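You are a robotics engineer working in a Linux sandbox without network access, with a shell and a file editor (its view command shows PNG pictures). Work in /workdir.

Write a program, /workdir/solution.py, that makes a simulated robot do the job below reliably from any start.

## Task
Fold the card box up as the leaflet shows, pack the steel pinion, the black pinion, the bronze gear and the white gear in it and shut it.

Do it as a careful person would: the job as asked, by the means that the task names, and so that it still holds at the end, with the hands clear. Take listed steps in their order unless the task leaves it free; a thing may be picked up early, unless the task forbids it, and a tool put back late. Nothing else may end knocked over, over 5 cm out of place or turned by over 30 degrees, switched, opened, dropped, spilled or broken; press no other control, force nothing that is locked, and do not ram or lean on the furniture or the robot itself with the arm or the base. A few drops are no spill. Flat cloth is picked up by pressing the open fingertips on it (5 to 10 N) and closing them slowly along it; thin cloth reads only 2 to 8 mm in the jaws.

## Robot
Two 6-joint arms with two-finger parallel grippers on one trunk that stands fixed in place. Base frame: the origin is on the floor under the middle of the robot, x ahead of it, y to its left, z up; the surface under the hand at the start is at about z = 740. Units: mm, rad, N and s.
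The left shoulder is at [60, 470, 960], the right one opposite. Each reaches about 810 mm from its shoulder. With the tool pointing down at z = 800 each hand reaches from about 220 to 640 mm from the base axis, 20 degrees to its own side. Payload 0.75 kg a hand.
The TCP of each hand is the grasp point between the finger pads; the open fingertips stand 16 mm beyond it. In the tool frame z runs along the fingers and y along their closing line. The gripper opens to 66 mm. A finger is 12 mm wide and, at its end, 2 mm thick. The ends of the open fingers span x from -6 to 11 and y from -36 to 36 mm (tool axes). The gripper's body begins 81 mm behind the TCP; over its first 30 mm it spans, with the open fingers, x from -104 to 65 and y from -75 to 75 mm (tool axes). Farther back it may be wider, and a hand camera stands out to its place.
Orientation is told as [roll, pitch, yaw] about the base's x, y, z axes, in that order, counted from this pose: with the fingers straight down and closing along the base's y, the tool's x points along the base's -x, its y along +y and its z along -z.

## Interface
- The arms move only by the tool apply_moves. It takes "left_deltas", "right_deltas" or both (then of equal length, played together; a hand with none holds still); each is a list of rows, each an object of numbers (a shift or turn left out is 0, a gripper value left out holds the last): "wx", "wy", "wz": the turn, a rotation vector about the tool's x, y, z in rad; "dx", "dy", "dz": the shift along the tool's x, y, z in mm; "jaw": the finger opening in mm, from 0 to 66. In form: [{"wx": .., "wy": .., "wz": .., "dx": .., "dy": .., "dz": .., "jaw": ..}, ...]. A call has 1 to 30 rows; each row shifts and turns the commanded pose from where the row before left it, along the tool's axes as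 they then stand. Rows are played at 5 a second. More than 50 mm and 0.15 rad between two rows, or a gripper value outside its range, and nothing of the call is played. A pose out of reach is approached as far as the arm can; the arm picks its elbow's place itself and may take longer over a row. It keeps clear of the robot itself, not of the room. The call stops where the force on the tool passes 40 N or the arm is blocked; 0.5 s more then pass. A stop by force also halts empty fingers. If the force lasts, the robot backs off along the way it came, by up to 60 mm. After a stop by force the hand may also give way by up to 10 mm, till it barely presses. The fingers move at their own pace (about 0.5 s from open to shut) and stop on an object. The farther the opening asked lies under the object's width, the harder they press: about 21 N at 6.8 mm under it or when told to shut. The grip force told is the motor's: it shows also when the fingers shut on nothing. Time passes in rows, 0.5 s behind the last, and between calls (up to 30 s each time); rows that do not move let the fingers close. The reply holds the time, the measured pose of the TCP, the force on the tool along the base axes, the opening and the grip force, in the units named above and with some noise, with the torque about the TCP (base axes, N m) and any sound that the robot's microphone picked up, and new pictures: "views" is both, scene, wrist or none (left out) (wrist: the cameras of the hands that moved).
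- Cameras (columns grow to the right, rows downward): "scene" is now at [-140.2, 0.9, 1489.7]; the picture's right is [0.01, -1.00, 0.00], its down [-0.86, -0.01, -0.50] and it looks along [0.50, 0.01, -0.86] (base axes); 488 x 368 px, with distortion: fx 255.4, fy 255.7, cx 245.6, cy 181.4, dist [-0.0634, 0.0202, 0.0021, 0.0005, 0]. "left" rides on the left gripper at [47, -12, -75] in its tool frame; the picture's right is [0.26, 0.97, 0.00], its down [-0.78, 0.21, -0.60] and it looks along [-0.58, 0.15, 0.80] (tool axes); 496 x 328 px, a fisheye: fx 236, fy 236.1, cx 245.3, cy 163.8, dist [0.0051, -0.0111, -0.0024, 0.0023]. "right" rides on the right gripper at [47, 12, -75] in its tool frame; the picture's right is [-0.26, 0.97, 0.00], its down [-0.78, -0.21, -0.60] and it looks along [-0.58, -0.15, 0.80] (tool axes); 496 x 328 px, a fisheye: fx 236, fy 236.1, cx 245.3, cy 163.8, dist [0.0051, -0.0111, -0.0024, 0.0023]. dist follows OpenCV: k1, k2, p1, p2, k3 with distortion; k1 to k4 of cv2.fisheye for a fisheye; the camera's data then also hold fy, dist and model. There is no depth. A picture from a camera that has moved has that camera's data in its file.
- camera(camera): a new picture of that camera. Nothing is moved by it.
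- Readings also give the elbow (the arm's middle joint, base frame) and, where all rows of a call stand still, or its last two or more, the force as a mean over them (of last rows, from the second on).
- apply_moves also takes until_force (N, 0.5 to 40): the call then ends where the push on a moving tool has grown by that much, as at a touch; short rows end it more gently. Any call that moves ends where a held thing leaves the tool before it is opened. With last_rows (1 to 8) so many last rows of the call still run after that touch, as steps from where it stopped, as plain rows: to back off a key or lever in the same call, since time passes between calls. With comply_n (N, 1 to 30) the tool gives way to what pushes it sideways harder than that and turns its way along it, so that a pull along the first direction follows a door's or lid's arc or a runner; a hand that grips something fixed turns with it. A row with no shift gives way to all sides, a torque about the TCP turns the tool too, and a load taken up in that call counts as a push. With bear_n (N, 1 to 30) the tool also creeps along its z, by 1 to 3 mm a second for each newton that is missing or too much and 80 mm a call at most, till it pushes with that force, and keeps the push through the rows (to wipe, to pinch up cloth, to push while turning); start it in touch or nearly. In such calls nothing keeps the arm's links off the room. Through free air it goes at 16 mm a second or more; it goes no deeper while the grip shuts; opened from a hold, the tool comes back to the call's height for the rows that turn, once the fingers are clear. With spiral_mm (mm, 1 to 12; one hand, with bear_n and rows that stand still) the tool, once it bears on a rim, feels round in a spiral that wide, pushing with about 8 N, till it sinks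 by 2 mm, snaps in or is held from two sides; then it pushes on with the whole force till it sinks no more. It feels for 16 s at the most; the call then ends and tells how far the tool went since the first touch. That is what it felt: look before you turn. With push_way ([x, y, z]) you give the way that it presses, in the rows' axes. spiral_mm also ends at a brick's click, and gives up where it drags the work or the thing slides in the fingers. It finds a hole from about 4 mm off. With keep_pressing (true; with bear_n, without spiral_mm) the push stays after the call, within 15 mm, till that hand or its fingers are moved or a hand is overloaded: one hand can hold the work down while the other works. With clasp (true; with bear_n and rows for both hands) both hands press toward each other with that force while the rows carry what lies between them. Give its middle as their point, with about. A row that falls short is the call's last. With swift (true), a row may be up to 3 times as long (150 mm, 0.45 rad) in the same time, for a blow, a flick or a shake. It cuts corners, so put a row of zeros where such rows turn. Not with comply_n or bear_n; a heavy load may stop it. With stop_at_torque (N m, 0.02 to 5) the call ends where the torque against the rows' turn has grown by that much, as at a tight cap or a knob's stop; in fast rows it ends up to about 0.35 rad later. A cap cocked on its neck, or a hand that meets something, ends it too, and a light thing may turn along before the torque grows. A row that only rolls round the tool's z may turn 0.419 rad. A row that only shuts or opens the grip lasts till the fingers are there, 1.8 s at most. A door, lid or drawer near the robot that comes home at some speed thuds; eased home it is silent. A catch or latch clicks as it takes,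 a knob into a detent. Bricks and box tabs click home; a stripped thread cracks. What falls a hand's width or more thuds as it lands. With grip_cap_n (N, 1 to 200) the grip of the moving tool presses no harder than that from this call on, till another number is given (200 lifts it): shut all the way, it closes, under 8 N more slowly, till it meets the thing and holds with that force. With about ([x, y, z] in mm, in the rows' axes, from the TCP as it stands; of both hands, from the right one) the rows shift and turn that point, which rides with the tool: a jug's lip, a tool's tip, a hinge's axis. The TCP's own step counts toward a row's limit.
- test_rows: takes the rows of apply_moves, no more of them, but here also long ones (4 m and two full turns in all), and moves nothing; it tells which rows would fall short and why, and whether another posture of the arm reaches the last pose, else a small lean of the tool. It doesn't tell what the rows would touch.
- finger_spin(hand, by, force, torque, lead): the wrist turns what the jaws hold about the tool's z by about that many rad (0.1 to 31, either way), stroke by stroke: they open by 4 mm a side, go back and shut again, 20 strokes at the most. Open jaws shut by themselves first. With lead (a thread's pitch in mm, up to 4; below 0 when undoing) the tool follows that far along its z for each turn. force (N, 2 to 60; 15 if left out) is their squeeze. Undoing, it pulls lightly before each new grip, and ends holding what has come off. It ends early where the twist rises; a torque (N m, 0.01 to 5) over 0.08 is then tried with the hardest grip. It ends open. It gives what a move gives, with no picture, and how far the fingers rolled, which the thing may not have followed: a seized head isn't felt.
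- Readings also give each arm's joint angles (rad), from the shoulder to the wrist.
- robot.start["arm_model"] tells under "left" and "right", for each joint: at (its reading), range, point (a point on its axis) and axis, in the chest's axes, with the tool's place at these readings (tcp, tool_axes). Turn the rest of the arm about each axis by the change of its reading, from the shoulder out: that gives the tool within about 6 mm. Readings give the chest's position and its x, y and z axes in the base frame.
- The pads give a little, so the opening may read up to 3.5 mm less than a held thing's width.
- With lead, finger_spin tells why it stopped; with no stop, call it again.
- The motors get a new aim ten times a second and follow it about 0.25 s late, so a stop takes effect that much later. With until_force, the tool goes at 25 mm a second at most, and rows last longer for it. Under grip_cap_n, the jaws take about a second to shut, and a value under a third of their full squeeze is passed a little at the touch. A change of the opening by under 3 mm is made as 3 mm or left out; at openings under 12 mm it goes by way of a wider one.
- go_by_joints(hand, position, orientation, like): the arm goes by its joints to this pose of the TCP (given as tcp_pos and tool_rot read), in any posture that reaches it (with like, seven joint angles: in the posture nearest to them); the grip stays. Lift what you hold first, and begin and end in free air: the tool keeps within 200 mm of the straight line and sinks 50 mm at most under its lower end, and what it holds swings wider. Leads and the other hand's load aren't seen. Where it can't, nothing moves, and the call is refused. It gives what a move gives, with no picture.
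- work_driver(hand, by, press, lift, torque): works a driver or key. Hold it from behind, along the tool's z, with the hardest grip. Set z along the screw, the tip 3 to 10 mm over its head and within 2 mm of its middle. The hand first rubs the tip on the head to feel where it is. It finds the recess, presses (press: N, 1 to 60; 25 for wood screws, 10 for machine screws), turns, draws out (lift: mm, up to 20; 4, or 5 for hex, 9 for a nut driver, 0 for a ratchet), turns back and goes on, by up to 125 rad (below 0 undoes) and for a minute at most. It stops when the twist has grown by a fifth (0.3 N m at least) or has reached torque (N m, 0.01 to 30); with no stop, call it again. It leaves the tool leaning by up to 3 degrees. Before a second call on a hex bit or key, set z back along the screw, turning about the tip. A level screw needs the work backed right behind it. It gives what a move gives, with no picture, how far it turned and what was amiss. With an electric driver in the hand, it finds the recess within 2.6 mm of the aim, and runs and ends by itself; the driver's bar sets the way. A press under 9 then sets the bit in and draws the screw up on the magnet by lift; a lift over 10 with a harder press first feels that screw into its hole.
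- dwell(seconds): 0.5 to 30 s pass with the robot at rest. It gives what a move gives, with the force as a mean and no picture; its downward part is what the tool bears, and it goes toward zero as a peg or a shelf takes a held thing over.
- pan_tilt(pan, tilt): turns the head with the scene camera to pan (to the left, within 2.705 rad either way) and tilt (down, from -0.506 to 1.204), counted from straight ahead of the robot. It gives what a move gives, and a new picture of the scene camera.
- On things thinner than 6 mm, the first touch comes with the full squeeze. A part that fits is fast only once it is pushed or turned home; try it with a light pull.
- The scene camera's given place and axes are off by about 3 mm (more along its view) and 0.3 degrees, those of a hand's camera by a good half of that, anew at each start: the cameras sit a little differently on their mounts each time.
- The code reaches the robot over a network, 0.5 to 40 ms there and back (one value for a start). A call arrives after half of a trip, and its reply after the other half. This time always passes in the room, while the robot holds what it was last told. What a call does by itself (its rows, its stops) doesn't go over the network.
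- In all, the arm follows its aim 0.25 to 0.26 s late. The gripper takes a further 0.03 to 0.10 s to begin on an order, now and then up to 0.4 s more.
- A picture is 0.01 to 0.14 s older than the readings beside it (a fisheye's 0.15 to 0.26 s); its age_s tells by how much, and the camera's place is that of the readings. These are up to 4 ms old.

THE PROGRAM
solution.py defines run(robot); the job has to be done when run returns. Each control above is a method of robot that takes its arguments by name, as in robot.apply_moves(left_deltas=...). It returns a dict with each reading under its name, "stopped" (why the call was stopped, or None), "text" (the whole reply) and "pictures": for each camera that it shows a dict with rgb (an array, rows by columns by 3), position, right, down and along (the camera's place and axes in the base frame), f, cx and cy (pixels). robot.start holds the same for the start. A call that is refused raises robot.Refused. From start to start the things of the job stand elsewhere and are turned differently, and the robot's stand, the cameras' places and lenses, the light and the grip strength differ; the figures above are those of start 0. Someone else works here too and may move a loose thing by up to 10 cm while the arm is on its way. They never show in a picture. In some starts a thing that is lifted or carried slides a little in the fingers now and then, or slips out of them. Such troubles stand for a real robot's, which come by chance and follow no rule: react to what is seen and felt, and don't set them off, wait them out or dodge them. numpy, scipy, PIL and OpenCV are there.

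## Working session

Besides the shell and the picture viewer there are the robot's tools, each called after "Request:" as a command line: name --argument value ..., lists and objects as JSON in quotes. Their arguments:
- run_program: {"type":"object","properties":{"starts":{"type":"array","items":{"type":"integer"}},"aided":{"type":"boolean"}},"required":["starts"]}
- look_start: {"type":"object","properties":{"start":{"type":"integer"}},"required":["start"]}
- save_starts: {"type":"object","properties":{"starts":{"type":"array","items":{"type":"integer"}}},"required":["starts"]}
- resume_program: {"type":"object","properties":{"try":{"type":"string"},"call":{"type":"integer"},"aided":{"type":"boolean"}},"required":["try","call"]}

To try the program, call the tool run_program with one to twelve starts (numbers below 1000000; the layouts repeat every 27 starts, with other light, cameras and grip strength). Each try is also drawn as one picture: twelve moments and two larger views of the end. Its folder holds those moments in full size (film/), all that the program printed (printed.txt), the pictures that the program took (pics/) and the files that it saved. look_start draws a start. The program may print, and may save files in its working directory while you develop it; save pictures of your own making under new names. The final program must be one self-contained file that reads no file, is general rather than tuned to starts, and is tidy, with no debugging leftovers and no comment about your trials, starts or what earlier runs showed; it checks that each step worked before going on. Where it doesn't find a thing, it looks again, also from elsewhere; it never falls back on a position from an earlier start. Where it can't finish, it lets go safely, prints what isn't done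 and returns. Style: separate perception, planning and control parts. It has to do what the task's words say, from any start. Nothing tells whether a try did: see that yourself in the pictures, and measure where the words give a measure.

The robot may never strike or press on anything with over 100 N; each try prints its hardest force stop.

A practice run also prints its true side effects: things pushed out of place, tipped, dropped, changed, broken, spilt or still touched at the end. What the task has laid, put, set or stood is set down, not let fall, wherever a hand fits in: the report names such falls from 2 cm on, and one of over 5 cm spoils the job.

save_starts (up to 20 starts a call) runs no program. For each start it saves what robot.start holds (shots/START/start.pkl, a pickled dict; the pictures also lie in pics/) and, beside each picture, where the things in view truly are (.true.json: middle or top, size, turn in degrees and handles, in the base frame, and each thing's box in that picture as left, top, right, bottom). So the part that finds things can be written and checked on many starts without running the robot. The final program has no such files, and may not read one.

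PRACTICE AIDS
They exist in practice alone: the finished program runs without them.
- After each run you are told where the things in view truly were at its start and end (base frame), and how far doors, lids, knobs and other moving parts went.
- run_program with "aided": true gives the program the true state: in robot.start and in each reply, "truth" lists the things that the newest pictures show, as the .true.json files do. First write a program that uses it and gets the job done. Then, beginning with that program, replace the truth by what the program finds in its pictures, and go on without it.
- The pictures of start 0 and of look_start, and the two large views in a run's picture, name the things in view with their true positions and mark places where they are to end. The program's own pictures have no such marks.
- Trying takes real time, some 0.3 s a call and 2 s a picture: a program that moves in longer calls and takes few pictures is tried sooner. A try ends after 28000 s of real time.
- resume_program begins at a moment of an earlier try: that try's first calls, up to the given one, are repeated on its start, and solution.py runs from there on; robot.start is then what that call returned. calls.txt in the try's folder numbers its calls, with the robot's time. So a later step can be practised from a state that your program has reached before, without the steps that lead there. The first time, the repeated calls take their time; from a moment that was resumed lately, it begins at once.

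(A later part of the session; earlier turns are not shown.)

```bash
cd /workdir && ls && wc -l src/*.py
```

```text
bak
build.py
dev
lg.sh
mont.py
pics
runs
shots
solution.py
src
start0
tmp
tools_up.py
  224 src/a_geometry.py
  291 src/b_perception.py
  231 src/c_control.py
  260 src/d_plan.py
  577 src/e_job.py
 1583 total
```

```bash
cd /workdir && cat src/a_geometry.py
```

```text
"""Fold a die-cut mailer box, pack four gears in it and shut it.

Parts: geometry (arm, camera and box models), perception, control, plan.
Units are mm and rad; crease angles and tool leans are given in degrees.
"""
from itertools import product

import cv2
import numpy as np
from scipy.ndimage import map_coordinates
from scipy.spatial import cKDTree
from scipy.spatial.transform import Rotation

# ----------------------------------------------------------------------------
# Geometry
# ----------------------------------------------------------------------------
HANDS = ("left", "right")
CAMERAS = ("scene", *HANDS)
TABLE = 740.0
CARD = 2.9
TIP, TIP_X = 16.0, 4.5
EX, EY, EZ = np.eye(3)
TOOL_DOWN = np.diag([-1.0, 1.0, -1.0])
FLANGE = np.array([[0.0, 0, 1], [0, 1, 0], [-1, 0, 0]])


def vec(*values):
    return np.array(values, float)


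def unit(v):
    v = np.asarray(v, float)
    return v / np.linalg.norm(v, axis=-1, keepdims=True)


def turn(rotvec):
    return cv2.Rodrigues(np.asarray(rotvec, float))[0]


def rotvec_of(matrix):
    return Rotation.from_matrix(matrix).as_rotvec()


def frame(rotation=np.eye(3), position=(0, 0, 0)):
    pose = np.eye(4)
    pose[:3, :3], pose[:3, 3] = rotation, position
    return pose


def apply(pose, points):
    return np.asarray(points, float) @ pose[:3, :3].T + pose[:3, 3]


def table_frame(x, y, yaw):
    return frame(turn(EZ * yaw), (x, y, TABLE))


def blend(a, b, share):
    swing = rotvec_of(a[:3, :3].T @ b[:3, :3])
    return frame(a[:3, :3] @ turn(swing * share), a[:3, 3] + share * (b[:3, 3] - a[:3, 3]))


def distance(a, b):
    """Shift and turn between two poses."""
    return (np.linalg.norm(a[:3, 3] - b[:3, 3]),
            np.linalg.norm(rotvec_of(a[:3, :3].T @ b[:3, :3])))


def side_of(hand):
    return 1.0 if hand == "left" else -1.0


def shoulder(hand):
    return vec(60, 470 * side_of(hand), 960)


def forward(hand, q, flaws=np.zeros(15)):
    """Tool pose for the six joint angles. An arm's flaws are the errors of its joint zeros (6),
    its shoulder's place (3) and tilt (2) and its links' lengths and sideways set (4)."""
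    sign = -side_of(hand)
    q = q + flaws[:6]
    upper, fore, wrist, aside = flaws[11:]
    r = turn((*flaws[9:11], 0)) @ turn(EZ * sign * q[0]) @ turn(EY * q[1])
    p = shoulder(hand) + flaws[6:9] + r @ vec(59.5, aside, 300 + upper)
    r = r @ turn(EY * (q[2] - np.pi / 2))
    p = p + (300 + fore) * r[:, 0]
    r = r @ turn(EX * sign * q[3]) @ turn(EY * q[4]) @ turn(EX * sign * q[5])
    return frame(r @ FLANGE, p + (200 + wrist) * r[:, 0])


def jacobian(hand, q, points):
    """How points of the tool (tool axes) move with each joint, in mm per rad."""
    here = apply(forward(hand, q), points)
    return np.array([apply(forward(hand, q + 1e-4 * e), points) - here for e in np.eye(6)]) / 1e-4


def inverse(hand, pose):
    """Joint angles (elbow up) for a tool pose; the arm is stretched if it is too far."""
    sign = -side_of(hand)
    wrist = pose[:3, 3] - 200 * pose[:3, 2] - shoulder(hand)
    azimuth, out = np.arctan2(wrist[1], wrist[0]), np.hypot(wrist[0], wrist[1])
    upper, span = np.hypot(59.5, 300), np.linalg.norm(wrist)
    bend = np.arccos(min(1.0, (upper ** 2 + span ** 2 - 300 ** 2) / (2 * upper * span)))
    rise = np.arctan2(wrist[2], out) + bend
    fore = np.arctan2(wrist[2] - upper * np.sin(rise), out - upper * np.cos(rise))
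    q1 = np.arctan2(300, 59.5) - rise
    m = (turn(EZ * azimuth) @ turn(-EY * fore)).T @ pose[:3, :3] @ FLANGE.T
    return vec(sign * azimuth, q1, np.pi / 2 - fore - q1, sign * np.arctan2(m[1, 0], -m[2, 0]),
               np.arccos(np.clip(m[0, 0], -1, 1)), sign * np.arctan2(m[0, 1], m[0, 2]))


def read_pose(reply, hand):
    rotation = Rotation.from_euler("xyz", reply[hand + "_tool_rot"]).as_matrix()
    return frame(rotation @ TOOL_DOWN, reply[hand + "_tcp_pos"])


def attitude(heading, lean_x=0.0, lean_y=0.0):
    """Tool axes: fingers down, the hand camera looking toward `heading` (0 is +x), then
    leant so that the fingers point toward +x by lean_x and toward +y by lean_y (degrees)."""
    lean = np.radians(vec(lean_y, -lean_x, 0))
    return turn(lean) @ turn(EZ * np.radians(heading)) @ TOOL_DOWN


def tip_pose(point, rotation, across=0.0):
    """Tool pose that puts the middle between the fingertips, or a place `across` it along
    the closing line, at a point."""
    return frame(rotation, np.asarray(point, float) - rotation @ vec(TIP_X, across, TIP))


class Camera:
    """A picture with its lens model and its pose in the base frame."""

    def __init__(self, data):
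        u, _, vt = np.linalg.svd(np.array([data["right"], data["down"], data["along"]], float).T)
        self.pose = frame(u @ vt, data["position"])
        self.focal = vec(data["f"], data.get("fy", data["f"]))
        self.centre = vec(data["cx"], data["cy"])
        self.dist = np.asarray(data.get("dist", np.zeros(5)), float)
        self.fisheye = data.get("model") == "fisheye"
        self.rgb = data["rgb"]

    def _distort(self, ab):
        k, r2 = self.dist, (ab ** 2).sum(-1, keepdims=True)
        a, b = ab[..., :1], ab[..., 1:]
        skew = np.concatenate([2 * k[2] * a * b + k[3] * (r2 + 2 * a * a),
                               k[2] * (r2 + 2 * b * b) + 2 * k[3] * a * b], -1)
        return ab * (1 + r2 * (k[0] + r2 * (k[1] + r2 * k[4]))) + skew

    def _stretch(self, angle):
        k, a2 = self.dist, angle ** 2
        return 1 + a2 * (k[0] + a2 * (k[1] + a2 * (k[2] + a2 * k[3])))

    def project(self, points, pose=None):
        pose = self.pose if pose is None else pose
        local = (np.asarray(points, float) - pose[:3, 3]) @ pose[:3, :3]
        if self.fisheye:
            out = np.maximum(np.linalg.norm(local[..., :2], axis=-1, keepdims=True), 1e-9)
            angle = np.arctan2(out, local[..., 2:])
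            flat = local[..., :2] / out * angle * self._stretch(np.minimum(angle, 1.5))
        else:
            flat = self._distort(np.clip(local[..., :2] / np.maximum(local[..., 2:], 1), -2, 2))
        return flat * self.focal + self.centre


def mirrored(half):
    return half + [(-x, y) for x, y in reversed(half)]


def blank_panels():
    """name: (parent, point on the crease, crease axis, outline) in the flat blank.

    The box frame lies on the table under the middle of the floor panel, with y toward the lid.
    """
    panels = {
        "floor": (None, None, None, mirrored([(81.5, 81.5), (81.5, -81.5)])),
        "front": ("floor", (0, -81.5), -EX, mirrored([(82.5, -81.5), (82.5, -134.7)])),
        "rim": ("front", (0, -134.7), -EX, mirrored([(78.7, -134.7), (78.7, -141.4)])),
        "inner": ("rim", (0, -141.4), -EX, mirrored(
            [(78.5, -141.4), (76.3, -193), (61, -193), (60, -196), (29, -196), (28, -193)])),
        "back": ("floor", (0, 81.5), EX, mirrored([(81.5, 134.6), (81.5, 81.5)])),
        "lid": ("back", (0, 134.6), EX, mirrored([(78, 287.4), (78, 134.6)])),
        "flap": ("lid", (0, 287.4), EX, mirrored([(60.6, 331.5), (72.6, 287.4)])),
    }
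    wing = [(77, 279.4), (122, 263.6), (122, 190), (117, 179), (111.7, 169), (105.5, 159.3),
            (99.5, 152), (92.6, 146), (85.7, 141.7), (77, 139.5)]
    ear = [(84.5, 78.2), (84.5, 138.2), (122.2, 138.2), (132.7, 119), (132.7, 78.2)]
    for name, s in (("far", 1), ("near", -1)):
        side = [(81.5 * s, 78.2), (134.7 * s, 78.2), (134.7 * s, -78.2), (81.5 * s, -78.2)]
        panels[name + " side"] = ("floor", (81.5 * s, 0), -s * EY, side)
        panels[name + " wing"] = ("lid", (77 * s, 0), -s * EY, [(s * x, y) for x, y in wing])
        for end, e in (("back", 1), ("front", -1)):
            panels[f"{name} {end} ear"] = (name + " side", (0, 78.2 * e), e * EX,
                                           [(s * x, e * y) for x, y in ear])
    return panels


PANELS = blank_panels()


class Box:
    """Where the box lies and how far each crease is folded."""

    def __init__(self, place, angles=None):
        self.place = np.array(place, float)
        self.angles = {name: 0.0 for name in PANELS if name != "floor"}
        self.angles.update(angles or {})

    @property
    def pose(self):
        return table_frame(*self.place)

    def folded(self, angles):
        return Box(self.place, {**self.angles, **angles})

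    def panel_frames(self):
        """For each panel, the map from the flat blank to the box frame."""
        frames = {"floor": np.eye(4)}
        for name, (parent, point, axis, _) in PANELS.items():
            if parent:
                pivot, r = vec(*point, CARD / 2), turn(axis * np.radians(self.angles[name]))
                frames[name] = frames[parent] @ frame(r, pivot - r @ pivot)
        return frames
```

```bash
cd /workdir && cat src/b_perception.py
```

```text
# ----------------------------------------------------------------------------
# Perception: the card's outline against the blue mat
# ----------------------------------------------------------------------------
MAT_HUE = -0.43  # log(red / blue) of the mat once grey is neutral; the card has the opposite
# How far the head camera's mount and an arm's build (see forward) usually are from nominal.
MOUNT = vec(2, 2, 3, 0.004, 0.004, 0.004)
FLAWS = vec(0.03, 0.015, 0.015, 0.06, 0.03, 0.06, 4, 4, 3, 0.007, 0.007, 1.5, 1.5, 1.2, 1.5)


def border_samples(step=5.0):
    """Points round both faces of each panel of the flat blank: (face number, point, outward normal)."""
    faces, points, normals = [], [], []
    for face, ((*_, outline), height) in enumerate(product(PANELS.values(), (0, CARD))):
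        corners = np.c_[np.array(outline, float), np.full(len(outline), height)]
        ends = np.roll(corners, -1, 0)
        winding = np.sign(np.cross(corners, ends)[:, 2].sum())
        for a, b in zip(corners, ends):
            count = int(np.ceil(np.linalg.norm(b - a) / step))
            for share in np.arange(count) / count:
                faces.append(face)
                points.append(a + share * (b - a))
                normals.append(np.cross(unit(b - a), EZ) * winding * (share > 0))
    return np.array(faces), np.array(points), np.array(normals)


FACE, BORDER, OUTWARD = border_samples()
ROUGH = ~OUTWARD.any(1) | (np.arange(len(FACE)) % 10 == 0)  # the corners and a few points between


def placed(box, chosen=ROUGH):
    """Chosen points of the border in the base frame, and the axes of their panels."""
    frames = (box.pose @ np.array(list(box.panel_frames().values())))[FACE[chosen] // 2]
    return np.einsum("nij,nj->ni", frames[:, :3, :3], BORDER[chosen]) + frames[:, :3, 3], frames[:, :3, :3]


def paint(shape, pixels, chosen=ROUGH):
    """Mask of the panels whose borders lie at these pixels."""
    mask = np.zeros(shape, np.uint8)
    for corners in np.split(np.round(pixels * 8).astype(np.int32), np.flatnonzero(np.diff(FACE[chosen])) + 1):
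        cv2.fillPoly(mask, [corners], 1, shift=3)
    return mask


def sample(image, pixels):
    return map_coordinates(image, [pixels[..., 1], pixels[..., 0]], order=1, cval=0)


def red_gain(rgb):
    """The factor on red that takes out a camera's colour cast, judged by the mat."""
    colour = cv2.GaussianBlur(rgb, (0, 0), 2).reshape(-1, 3).astype(float)
    colour = colour[colour.sum(1) > 210]
    hue = np.log((colour[:, 0] + 1) / (colour[:, 2] + 1))
    return np.exp(MAT_HUE - np.median(hue[hue < np.percentile(hue, 3) + 0.2]))


class View(Camera):
    """A picture with its hue (mat -1, grey 0, card +1) and the warmth that shows their edges.

    `given` is the camera's nominal pose; for a hand's camera it is relative to the tool, and
    `q` holds that arm's joint readings.
    """

    def __init__(self, data, gain, name, q=None):
        super().__init__(data)
        self.name, self.q = name, q
        self.given = self.pose if q is None else np.linalg.inv(forward(name, q)) @ self.pose
        self.colour = cv2.GaussianBlur(self.rgb.astype(np.float32), (0, 0), 0.6) * np.float32([gain, 1, 1])
        red, blue = self.colour[..., 0], self.colour[..., 2]
        self.hue = np.log((red + 6) / (blue + 6)) / -MAT_HUE
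        self.warmth = red - blue
        self.kind = np.sign(self.hue) * (np.abs(self.hue) > 0.5)

    def pose_for(self, mounts, flaws):
        carrier = forward(self.name, self.q, flaws[self.name]) if self.name in HANDS else np.eye(4)
        return carrier @ self.given @ mounts[self.name]

    def table_grid(self, low, high, cell, height=0):
        """A grid of (x, y) over the table, and where the picture shows it."""
        grid = np.dstack(np.mgrid[low[0]:high[0]:cell, low[1]:high[1]:cell])
        return grid, self.project(np.dstack([grid, np.full(grid.shape[:2], TABLE + height)]))

    def silhouette(self, box):
        return paint(self.hue.shape, self.project(placed(box)[0]))

    def mismatch(self, box):
        """Pixels that show mat where the box should be, less those that show card there."""
        return -cv2.sumElems(self.kind * self.silhouette(box))[0]

    def outline(self, box, pose):
        """The border points that lie on the box's expected outline, their pixels and its normals."""
        points, axes = placed(box, ...)
        outward = np.einsum("nij,nj->ni", axes, OUTWARD)
        away = outward + axes[:, :, 2] * np.sign(BORDER[:, 2:] - CARD / 2)
        pixels = self.project(points, pose)
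        along = self.project(points + np.cross(outward, axes[:, :, 2]), pose) - pixels
        normal = np.c_[-along[:, 1], along[:, 0]] / (np.linalg.norm(along, axis=1)[:, None] + 1e-9)
        normal *= np.sign(((self.project(points + away, pose) - pixels) * normal).sum(1))[:, None]
        fine = paint(tuple(5 * n for n in self.hue.shape), 5 * pixels, ...)

        def covered(offset):
            return map_coordinates(fine, 5 * (pixels + offset * normal).T[::-1], order=0) > 0

        keep = OUTWARD.any(1) & covered(-2.5) & ~np.any([covered(d) for d in (0.35, 1, 2.5, 5)], 0)
        return np.flatnonzero(keep), pixels[keep], normal[keep]

    def edges(self, box, pose, reach):
        """Look across the box's expected outline, so many pixels each way, for the true one."""
        keep, pixels, normal = self.outline(box, pose)
        span = np.arange(-reach - 3, reach + 3.1, 0.5)
        lines = pixels[:, None] + span[:, None] * normal[:, None]
        hue, warmth = sample(self.hue, lines), sample(self.warmth, lines)
        drop = np.where((hue[:, :-12] > 0.5) & (hue[:, 12:] < -0.5), warmth[:, 4:-8] - warmth[:, 8:-4], 0)
        best = (drop * (1 - 0.5 * np.abs(span[6:-6]) / reach)).argmax(1)
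        rows = np.arange(len(keep))
        found = drop[rows, best] > 10
        window = warmth[rows[:, None], best[:, None] + np.arange(13)][found]
        share = np.clip((window - window[:, -1:]) / (window[:, :1] - window[:, -1:]), -0.2, 1.2)
        offset = span[best[found]] + share.sum(1) / 2 - 0.25
        return Edges(self, keep[found], pixels[found] + offset[:, None] * normal[found], normal[found])


class Edges:
    """Points of the border, and the lines in a picture on which they were found."""

    def __init__(self, view, chosen, pixels, normals):
        self.view, self.chosen, self.pixels, self.normals = view, chosen, pixels, normals

    def misses(self, box, pose):
        seen = self.view.project(placed(box, self.chosen)[0], pose)
        return ((seen - self.pixels) * self.normals).sum(1)


def adjust(views, model, spread, reaches):
    """Fit model(values) = [(box, camera pose) for each view] to the outline in the views.

    `spread` tells how large the values may be. Gives the values and, for each view, how many
    edge points agree with them.
    """
    scaled = np.zeros(len(spread))
    for reach in reaches:
        found = [view.edges(*state, reach) for view, state in zip(views, model(scaled * spread))]

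        def misses(x):
            return [edges.misses(*state) for edges, state in zip(found, model(x * spread))]

        error = np.concatenate(misses(scaled))
        slope = np.array([np.concatenate(misses(scaled + 1e-3 * e)) - error
                          for e in np.eye(len(spread))]).T / 1e-3
        step = np.zeros(len(spread))
        for _ in range(6):
            weight = 1 / (1 + ((error + slope @ step) / max(0.6, reach / 6)) ** 2)
            normal = slope.T @ (slope * weight[:, None]) + np.eye(len(spread))
            step = -np.linalg.solve(normal, slope.T @ (weight * error) + scaled)
        scaled = scaled + step
    agree = [int((np.abs(error) < 1).sum()) for error in misses(scaled)]
    return scaled * spread, agree


def search_box(view, box, turns):
    """The place at which a box of this shape, turned by one of `turns`, best covers the card."""
    cell, corner = 4.0, vec(-250, -850)
    grid, pixels = view.table_grid(corner, (950, 850), cell)
    ground = sample(view.kind, pixels)
    ground[grid[..., 0] < 50] = 0
    eye, half, best = view.pose[:3, 3], 95, (-np.inf, None)
    for yaw in box.place[2] + np.radians(turns):
        points = placed(Box((*box.place[:2], yaw), box.angles))[0]
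        shadow = eye + (points - eye) * (TABLE - eye[2]) / (points[:, 2:] - eye[2])
        inside = paint((2 * half + 1,) * 2, (shadow[:, 1::-1] - box.place[1::-1]) / cell + half)
        pattern = 2.0 * inside - cv2.dilate(inside, np.ones((9, 9)))
        scores = cv2.matchTemplate(ground, pattern.astype(np.float32), cv2.TM_CCORR)
        cells = np.unravel_index(scores.argmax(), scores.shape)
        if scores.max() > best[0]:
            best = scores.max(), (*((np.array(cells) + half) * cell + corner), yaw)
    return Box(best[1], box.angles)


def search_creases(views, box, ranges):
    """Try creases through their ranges, alone and with the next panel keeping its direction."""
    def cost(trial):
        change = sum(abs(trial.angles[name] - first[name]) for name in ranges)
        return sum(view.mismatch(trial) + 0.25 * change for view in views)

    first = box.angles
    pairs = [(name, None) for name in ranges] + [(PANELS[name][0], name) for name in ranges]
    for name, child in 2 * [pair for pair in pairs if pair[0] in ranges]:
        trials = [box]
        for angle in np.arange(*ranges[name], 4):
            angles = {name: angle}
            if child:
                angles[child] = np.clip(box.angles[child] + box.angles[name] - angle, *ranges[child])
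            trials.append(box.folded(angles))
        box = min(trials, key=cost)
    return box


def fit_box(views, box, unsure=()):
    """Fit a box that is about right to the views; also gives how many edge points agree."""
    def changed(values):
        bends = {name: box.angles[name] + bend for name, bend in zip(names, values[3:])}
        return Box(box.place + values[:3], box.angles).folded(bends)

    names = [name for name, angle in box.angles.items() if abs(angle) > 3 or name in unsure]
    spread = np.r_[10, 10, 0.05, [6 if name in unsure else 2 for name in names]]
    values, agree = adjust(views, lambda x: [(changed(x), view.pose) for view in views], spread, (8, 5, 3, 2))
    return changed(values), agree[0]


def find_box(views, before, hoped):
    """The box after work on some creases: they got to the hoped-for angles, sprang back or stayed."""
    def candidate(angles, bonus):
        box = search_box(views[0], before.folded(angles), range(-24, 25, 3))
        box = search_box(views[0], search_creases(views[:1], box, ranges), (-1.5, 0, 1.5))
        box = search_creases(views, Box(fit_box(views[:1], box, hoped)[0].place, box.angles), ranges)
        return sum(view.mismatch(box) - bonus for view in views), box

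    ranges = {name: (min(before.angles[name] - 4, angle - 20, angle / 2), max(before.angles[name] + 4, angle + 20))
              for name, angle in hoped.items()}
    found = [candidate(hoped, 50)]
    if hoped:
        found += [candidate({name: 0.55 * angle for name, angle in hoped.items()}, 20), candidate({}, 0)]
    return fit_box(views, min(found, key=lambda result: result[0])[1], hoped)


def is_there(view, box):
    """Whether a picture, in which the arms may hide much, shows hardly any mat where the box should be."""
    kinds = view.kind[cv2.erode(view.silhouette(box), np.ones((5, 5))) > 0]
    return (kinds < 0).sum() < 40 + 0.04 * (kinds > 0).sum()


def nudge(values):
    """A small shift (mm) and turn (rad) as a pose."""
    return frame(turn(values[3:]), values[:3])


def calibrate(views, box):
    """Camera mounts and arm flaws that make all pictures of the flat blank agree.

    Gives the box, {camera: mount error}, {hand: flaws} and each view's agreeing edge points.
    """
    def unpack(values):
        shift, mounts, flaws = np.split(values, (3, 21))
        return (Box(box.place + shift), dict(zip(CAMERAS, map(nudge, mounts.reshape(3, 6)))),
                dict(zip(HANDS, flaws.reshape(2, -1))))

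    def model(values):
        blank, mounts, flaws = unpack(values)
        return [(blank, view.pose_for(mounts, flaws)) for view in views]

    spread = np.r_[10, 10, 0.03, MOUNT, 0.55 * MOUNT, 0.55 * MOUNT, FLAWS, FLAWS]
    values, agree = adjust(views, model, spread, (40, 40, 25, 15, 8, 4, 3))
    return (*unpack(values), agree)


def find_gears(view, box):
    """Middles of round things of a gear's size that lie on the mat or the card, best first."""
    cell = 2.0
    grid, pixels = view.table_grid((100, -600), (780, 600), cell, 7)
    card = view.silhouette(box)
    off_mat = (0.7 - view.warmth / np.median(view.warmth[view.hue < -0.7])) / 0.35
    off_card = (np.abs(view.hue - 1.35) - 0.7) / 0.25
    border = cv2.morphologyEx(card, cv2.MORPH_GRADIENT, np.ones((3, 3)))
    known = sample(np.float32(border == 0), pixels)
    foreign = sample(np.clip(np.where(card, off_card, off_mat), 0, 1), pixels) * known
    radius = np.hypot(*np.mgrid[-22:23, -22:23]) * cell

    def share(zone):
        kernel = np.float32(zone / zone.sum())
        return cv2.filter2D(foreign, -1, kernel) / np.maximum(cv2.filter2D(known, -1, kernel), 0.7)

    score = share(radius < 18) - 2.5 * share((radius > 32) & (radius < 41))
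    score[(np.abs(grid - (440, 0)) > (280, 520)).any(-1)] = 0
    gears = []
    while score.max() > 0.45:
        middle = grid[np.unravel_index(score.argmax(), score.shape)]
        score[np.linalg.norm(grid - middle, axis=-1) < 33] = 0
        for _ in range(3):
            weight = foreign * (np.linalg.norm(grid - middle, axis=-1) < 29)
            middle = np.tensordot(weight, grid) / weight.sum()
        gears.append(middle)
    return gears


def bare_spots(view, room):
    """Places on the table that have so many mm of bare mat all round."""
    cell = 4.0
    grid, pixels = view.table_grid((200, -640), (760, 640), cell)
    bare = np.uint8(sample(view.hue, pixels) < -0.6)
    return grid[cv2.distanceTransform(np.pad(bare, 1), cv2.DIST_L2, 5)[1:-1, 1:-1] * cell > room]
```

```bash
cd /workdir && cat src/c_control.py
```

```text
# ----------------------------------------------------------------------------
# Control
# ----------------------------------------------------------------------------
# How far a joint's aim must lead it: against friction (rad), and against the arm's weight
# (rad for each m of the hand's lever).
FRICTION = vec(2.6, 19.0, 7.6, 2.0, 3.3, 2.8) / 1000
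SAG = vec(0, 45, 14, 75, 25, 0) / 1000
STIFFNESS = vec(160, 300, 400, 85, 100, 80)  # N m per rad
HOLDING = 18.0  # a hand that stands and presses down this hard must not lose force to friction
OPEN = 66.0
FREE = np.zeros(3)


class Failure(Exception):
    """A try at a step went wrong."""


class Hopeless(Exception):
    """There is no use in trying again."""


class Step:
    """A point of a path: true tool pose, finger opening and the force to press with."""

    def __init__(self, pose=None, jaw=None, push=None):
        self.pose, self.jaw, self.push = pose, jaw, push


class Arm:
    """One arm: its readings, its calibration and the pose that it is commanded to."""

    def __init__(self, hand, reply):
        self.hand = hand
        self.flaws = np.zeros(len(FLAWS))
        self.jaw = OPEN
        self.read(reply)
        self.halt()

    def read(self, reply):
        self.q = inverse(self.hand, read_pose(reply, self.hand))
        self.opening = reply[self.hand + "_opening"]
        self.force = np.array(reply[self.hand + "_ft_force"])

    @property
    def pose(self):
        return forward(self.hand, self.q, self.flaws)

    @property
    def target(self):
        return forward(self.hand, self.goal, self.flaws)

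    def joints_for(self, pose):
        ideal = pose
        for _ in range(3):
            q = inverse(self.hand, ideal) - self.flaws[:6]
            ideal = pose @ np.linalg.inv(forward(self.hand, q, self.flaws)) @ forward(self.hand, q + self.flaws[:6])
        if q[2] < 0.27 or q[1] > 1.2 or not 0.1 < q[4] < 2.17 or max(abs(q[3]), abs(q[5])) > 3.02:
            raise Failure(f"the {self.hand} arm cannot reach {np.round(pose[:3, 3])}")
        return q

    def aim_for(self, q, push):
        """The command that brings the joints to q against their friction and presses there."""
        before, way = self.goal + self.strain(self.push), np.linalg.norm(q - self.goal)
        self.bias *= np.exp(-way / 0.7)
        self.goal, self.push = q, push
        after = q + self.strain(push)
        if way < 1e-4 and push[2] < -HOLDING:
            before = q + self.strain(FREE)
        share = np.minimum(1, np.abs(after - before) / 0.003)
        self.lead += (np.sign(after - before) * FRICTION - self.lead) * share
        return forward(self.hand, after + self.lead + self.bias)

    def strain(self, push):
        """How far the joints give under the arm's weight and a push."""
        tip, hand = jacobian(self.hand, self.goal, (TIP * EZ, -110 * EZ)).transpose(1, 0, 2) / 1000
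        return tip @ push / STIFFNESS + SAG * hand[:, 2]

    def row_to(self, aim, jaw):
        step = np.linalg.inv(self.aim) @ aim
        self.aim, self.jaw = aim, jaw
        values = [*step[:3, 3], *rotvec_of(step[:3, :3]), jaw]
        return dict(zip(("dx", "dy", "dz", "wx", "wy", "wz", "jaw"), map(float, values)))

    def settle(self):
        """Go on from where the tool has come to rest."""
        self.goal = self.q.copy()

    def resync(self):
        """Go on from where the tool is, with the command as it stands."""
        self.settle()
        self.bias = inverse(self.hand, self.aim) - self.q - self.lead - self.strain(self.push)

    def halt(self):
        """At the start and after a stop the robot commands about what holds the arm where it is."""
        self.settle()
        self.push, self.lead, self.bias = np.zeros(3), np.zeros(6), np.zeros(6)
        self.aim = forward(self.hand, self.q + 0.8 * self.strain(FREE))
        self.anchored = False


class Rig:
    """Moves both arms along paths of true tool poses and takes pictures."""

    def __init__(self, robot):
        self.robot = robot
        self.reply = robot.start
        self.arms = {hand: Arm(hand, robot.start) for hand in HANDS}
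        self.mounts = {name: np.eye(4) for name in CAMERAS}
        self.gains = {}
        self.clicks = 0

    def take(self, reply):
        self.reply = reply
        self.clicks += reply["text"].partition("heard:")[2].partition("\n")[0].count("click")
        for arm in self.arms.values():
            arm.read(reply)

    def play(self, paths, speed=150.0, rest=0, together=False):
        """Run {hand: [pose or Step, ...]} and so many rows at rest; fails if the arms are stopped.

        With `together` the hands reach each of their steps at the same time.
        """
        legs = {hand: self._legs(hand, path, speed) for hand, path in paths.items()}
        if together:
            counts = np.max([[leg[2] for leg in way] for way in legs.values()], 0)
            legs = {hand: [(a, b, n) for (a, b, _), n in zip(way, counts)] for hand, way in legs.items()}
        tracks = {hand: self._track(hand, way) for hand, way in legs.items()}
        count = max(map(len, tracks.values())) + rest
        for track in tracks.values():
            track += track[-1:] * (count - len(track))
        rows = {hand: [] for hand in paths}
        for k in range(count):
            moves = {}
            for hand, track in tracks.items():
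                arm, (q, jaw, push) = self.arms[hand], track[k]
                moves[hand] = (arm.aim, arm.aim_for(q, push), jaw)
            parts = int(np.max([np.divide(distance(a, b), (48, 0.145))
                                for a, b, _ in moves.values()])) + 1
            for hand, (a, b, jaw) in moves.items():
                rows[hand] += [self.arms[hand].row_to(blend(a, b, (i + 1) / parts), jaw)
                               for i in range(parts)]
            if max(map(len, rows.values())) > 26 or k == count - 1:
                self._send(rows)
                rows = {hand: [] for hand in paths}

    def _legs(self, hand, path, speed):
        """A path as (from, to, number of rows), with what its steps leave out filled in."""
        arm = self.arms[hand]
        legs, last = [], Step(arm.target, arm.jaw, arm.push)
        for step in path:
            step = step if isinstance(step, Step) else Step(step)
            step = Step(last.pose if step.pose is None else step.pose,
                        last.jaw if step.jaw is None else step.jaw,
                        last.push if step.push is None else np.asarray(step.push, float))
            shift, swing = distance(last.pose, step.pose)
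            size = max(shift, swing * 280, 2 * np.linalg.norm(step.push - last.push))
            legs.append((last, step, max(1, int(np.ceil(size * 5 / speed - 0.01)))))
            last = step
        return legs

    def _track(self, hand, legs):
        """Rows of (joints, jaw, push) along straight lines."""
        return [(self.arms[hand].joints_for(blend(a.pose, b.pose, share)),
                 a.jaw + share * (b.jaw - a.jaw), a.push + share * (b.push - a.push))
                for a, b, count in legs for share in np.arange(1, count + 1) / count]

    def _send(self, rows):
        self.take(self.robot.apply_moves(**{hand + "_deltas": r for hand, r in rows.items()}))
        if self.reply["stopped"] or "out of reach" in self.reply["text"]:
            for hand in HANDS if self.reply["stopped"] else rows:
                self.arms[hand].halt()
            raise Failure(self.reply["stopped"] or "a pose was out of reach")

    def go(self, paths, speed=250.0, within=None):
        """Move through free air, then correct until the fingertips are within so many mm."""
        self.play(paths, speed, rest=1 if within else 0)
        goals = {hand: self.arms[hand].target for hand in paths}
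        for _ in range(4 if within else 0):
            off = {}
            for hand, goal in goals.items():
                arm = self.arms[hand]
                if np.linalg.norm(apply(arm.pose, EZ * TIP) - apply(goal, EZ * TIP)) > within:
                    arm.resync()
                    off[hand] = [goal]
            if not off:
                break
            self.play(off, speed, rest=1)

    def touch(self, paths, force=6.0):
        """End the paths just over a surface and settle the fingertips on it."""
        self.play({hand: path + [Step(push=-force * EZ)] for hand, path in paths.items()}, 60, rest=1)
        for hand in paths:
            self.arms[hand].settle()

    def wait(self, seconds, **pushes):
        """Keep still, with the commands in the middle of the joints' friction so that nothing creeps."""
        rows = {}
        for hand, arm in self.arms.items():
            arm.lead, arm.push = np.zeros(6), pushes.get(hand, arm.push)
            rows[hand] = [arm.row_to(arm.aim_for(arm.goal, arm.push), arm.jaw)]
        self._send(rows)
        self.take(self.robot.dwell(seconds=seconds))

    def anchor(self, hand):
        """In free air, give the arm's command outright; rows only tell how it changes."""
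        arm = self.arms[hand]
        if not arm.anchored:
            angles = Rotation.from_matrix(arm.aim[:3, :3] @ TOOL_DOWN.T).as_euler("xyz")
            self.take(self.robot.go_by_joints(hand=hand, position=arm.aim[:3, 3].tolist(),
                                              orientation=angles.tolist(),
                                              like=list(self.reply[hand + "_joint angles"])))
            arm.anchored = True

    def turn_head(self, pan, tilt):
        self.take(self.robot.pan_tilt(pan=pan, tilt=tilt))

    def calibrate(self, mounts, flaws):
        self.mounts = mounts
        for hand, arm in self.arms.items():
            arm.flaws = flaws[hand]

    def picture(self, name, path=None):
        """A view; a hand first goes along a path and comes to rest, as its pictures lag."""
        if path:
            self.play({name: path}, 300, rest=3)
        data = self.robot.camera(camera=name)["pictures"][name]
        if name not in self.gains:
            self.gains[name] = red_gain(data["rgb"])
        view = View(data, self.gains[name], name, self.arms[name].q if name in HANDS else None)
        view.pose = view.pose_for(self.mounts, {hand: arm.flaws for hand, arm in self.arms.items()})
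        return view
```

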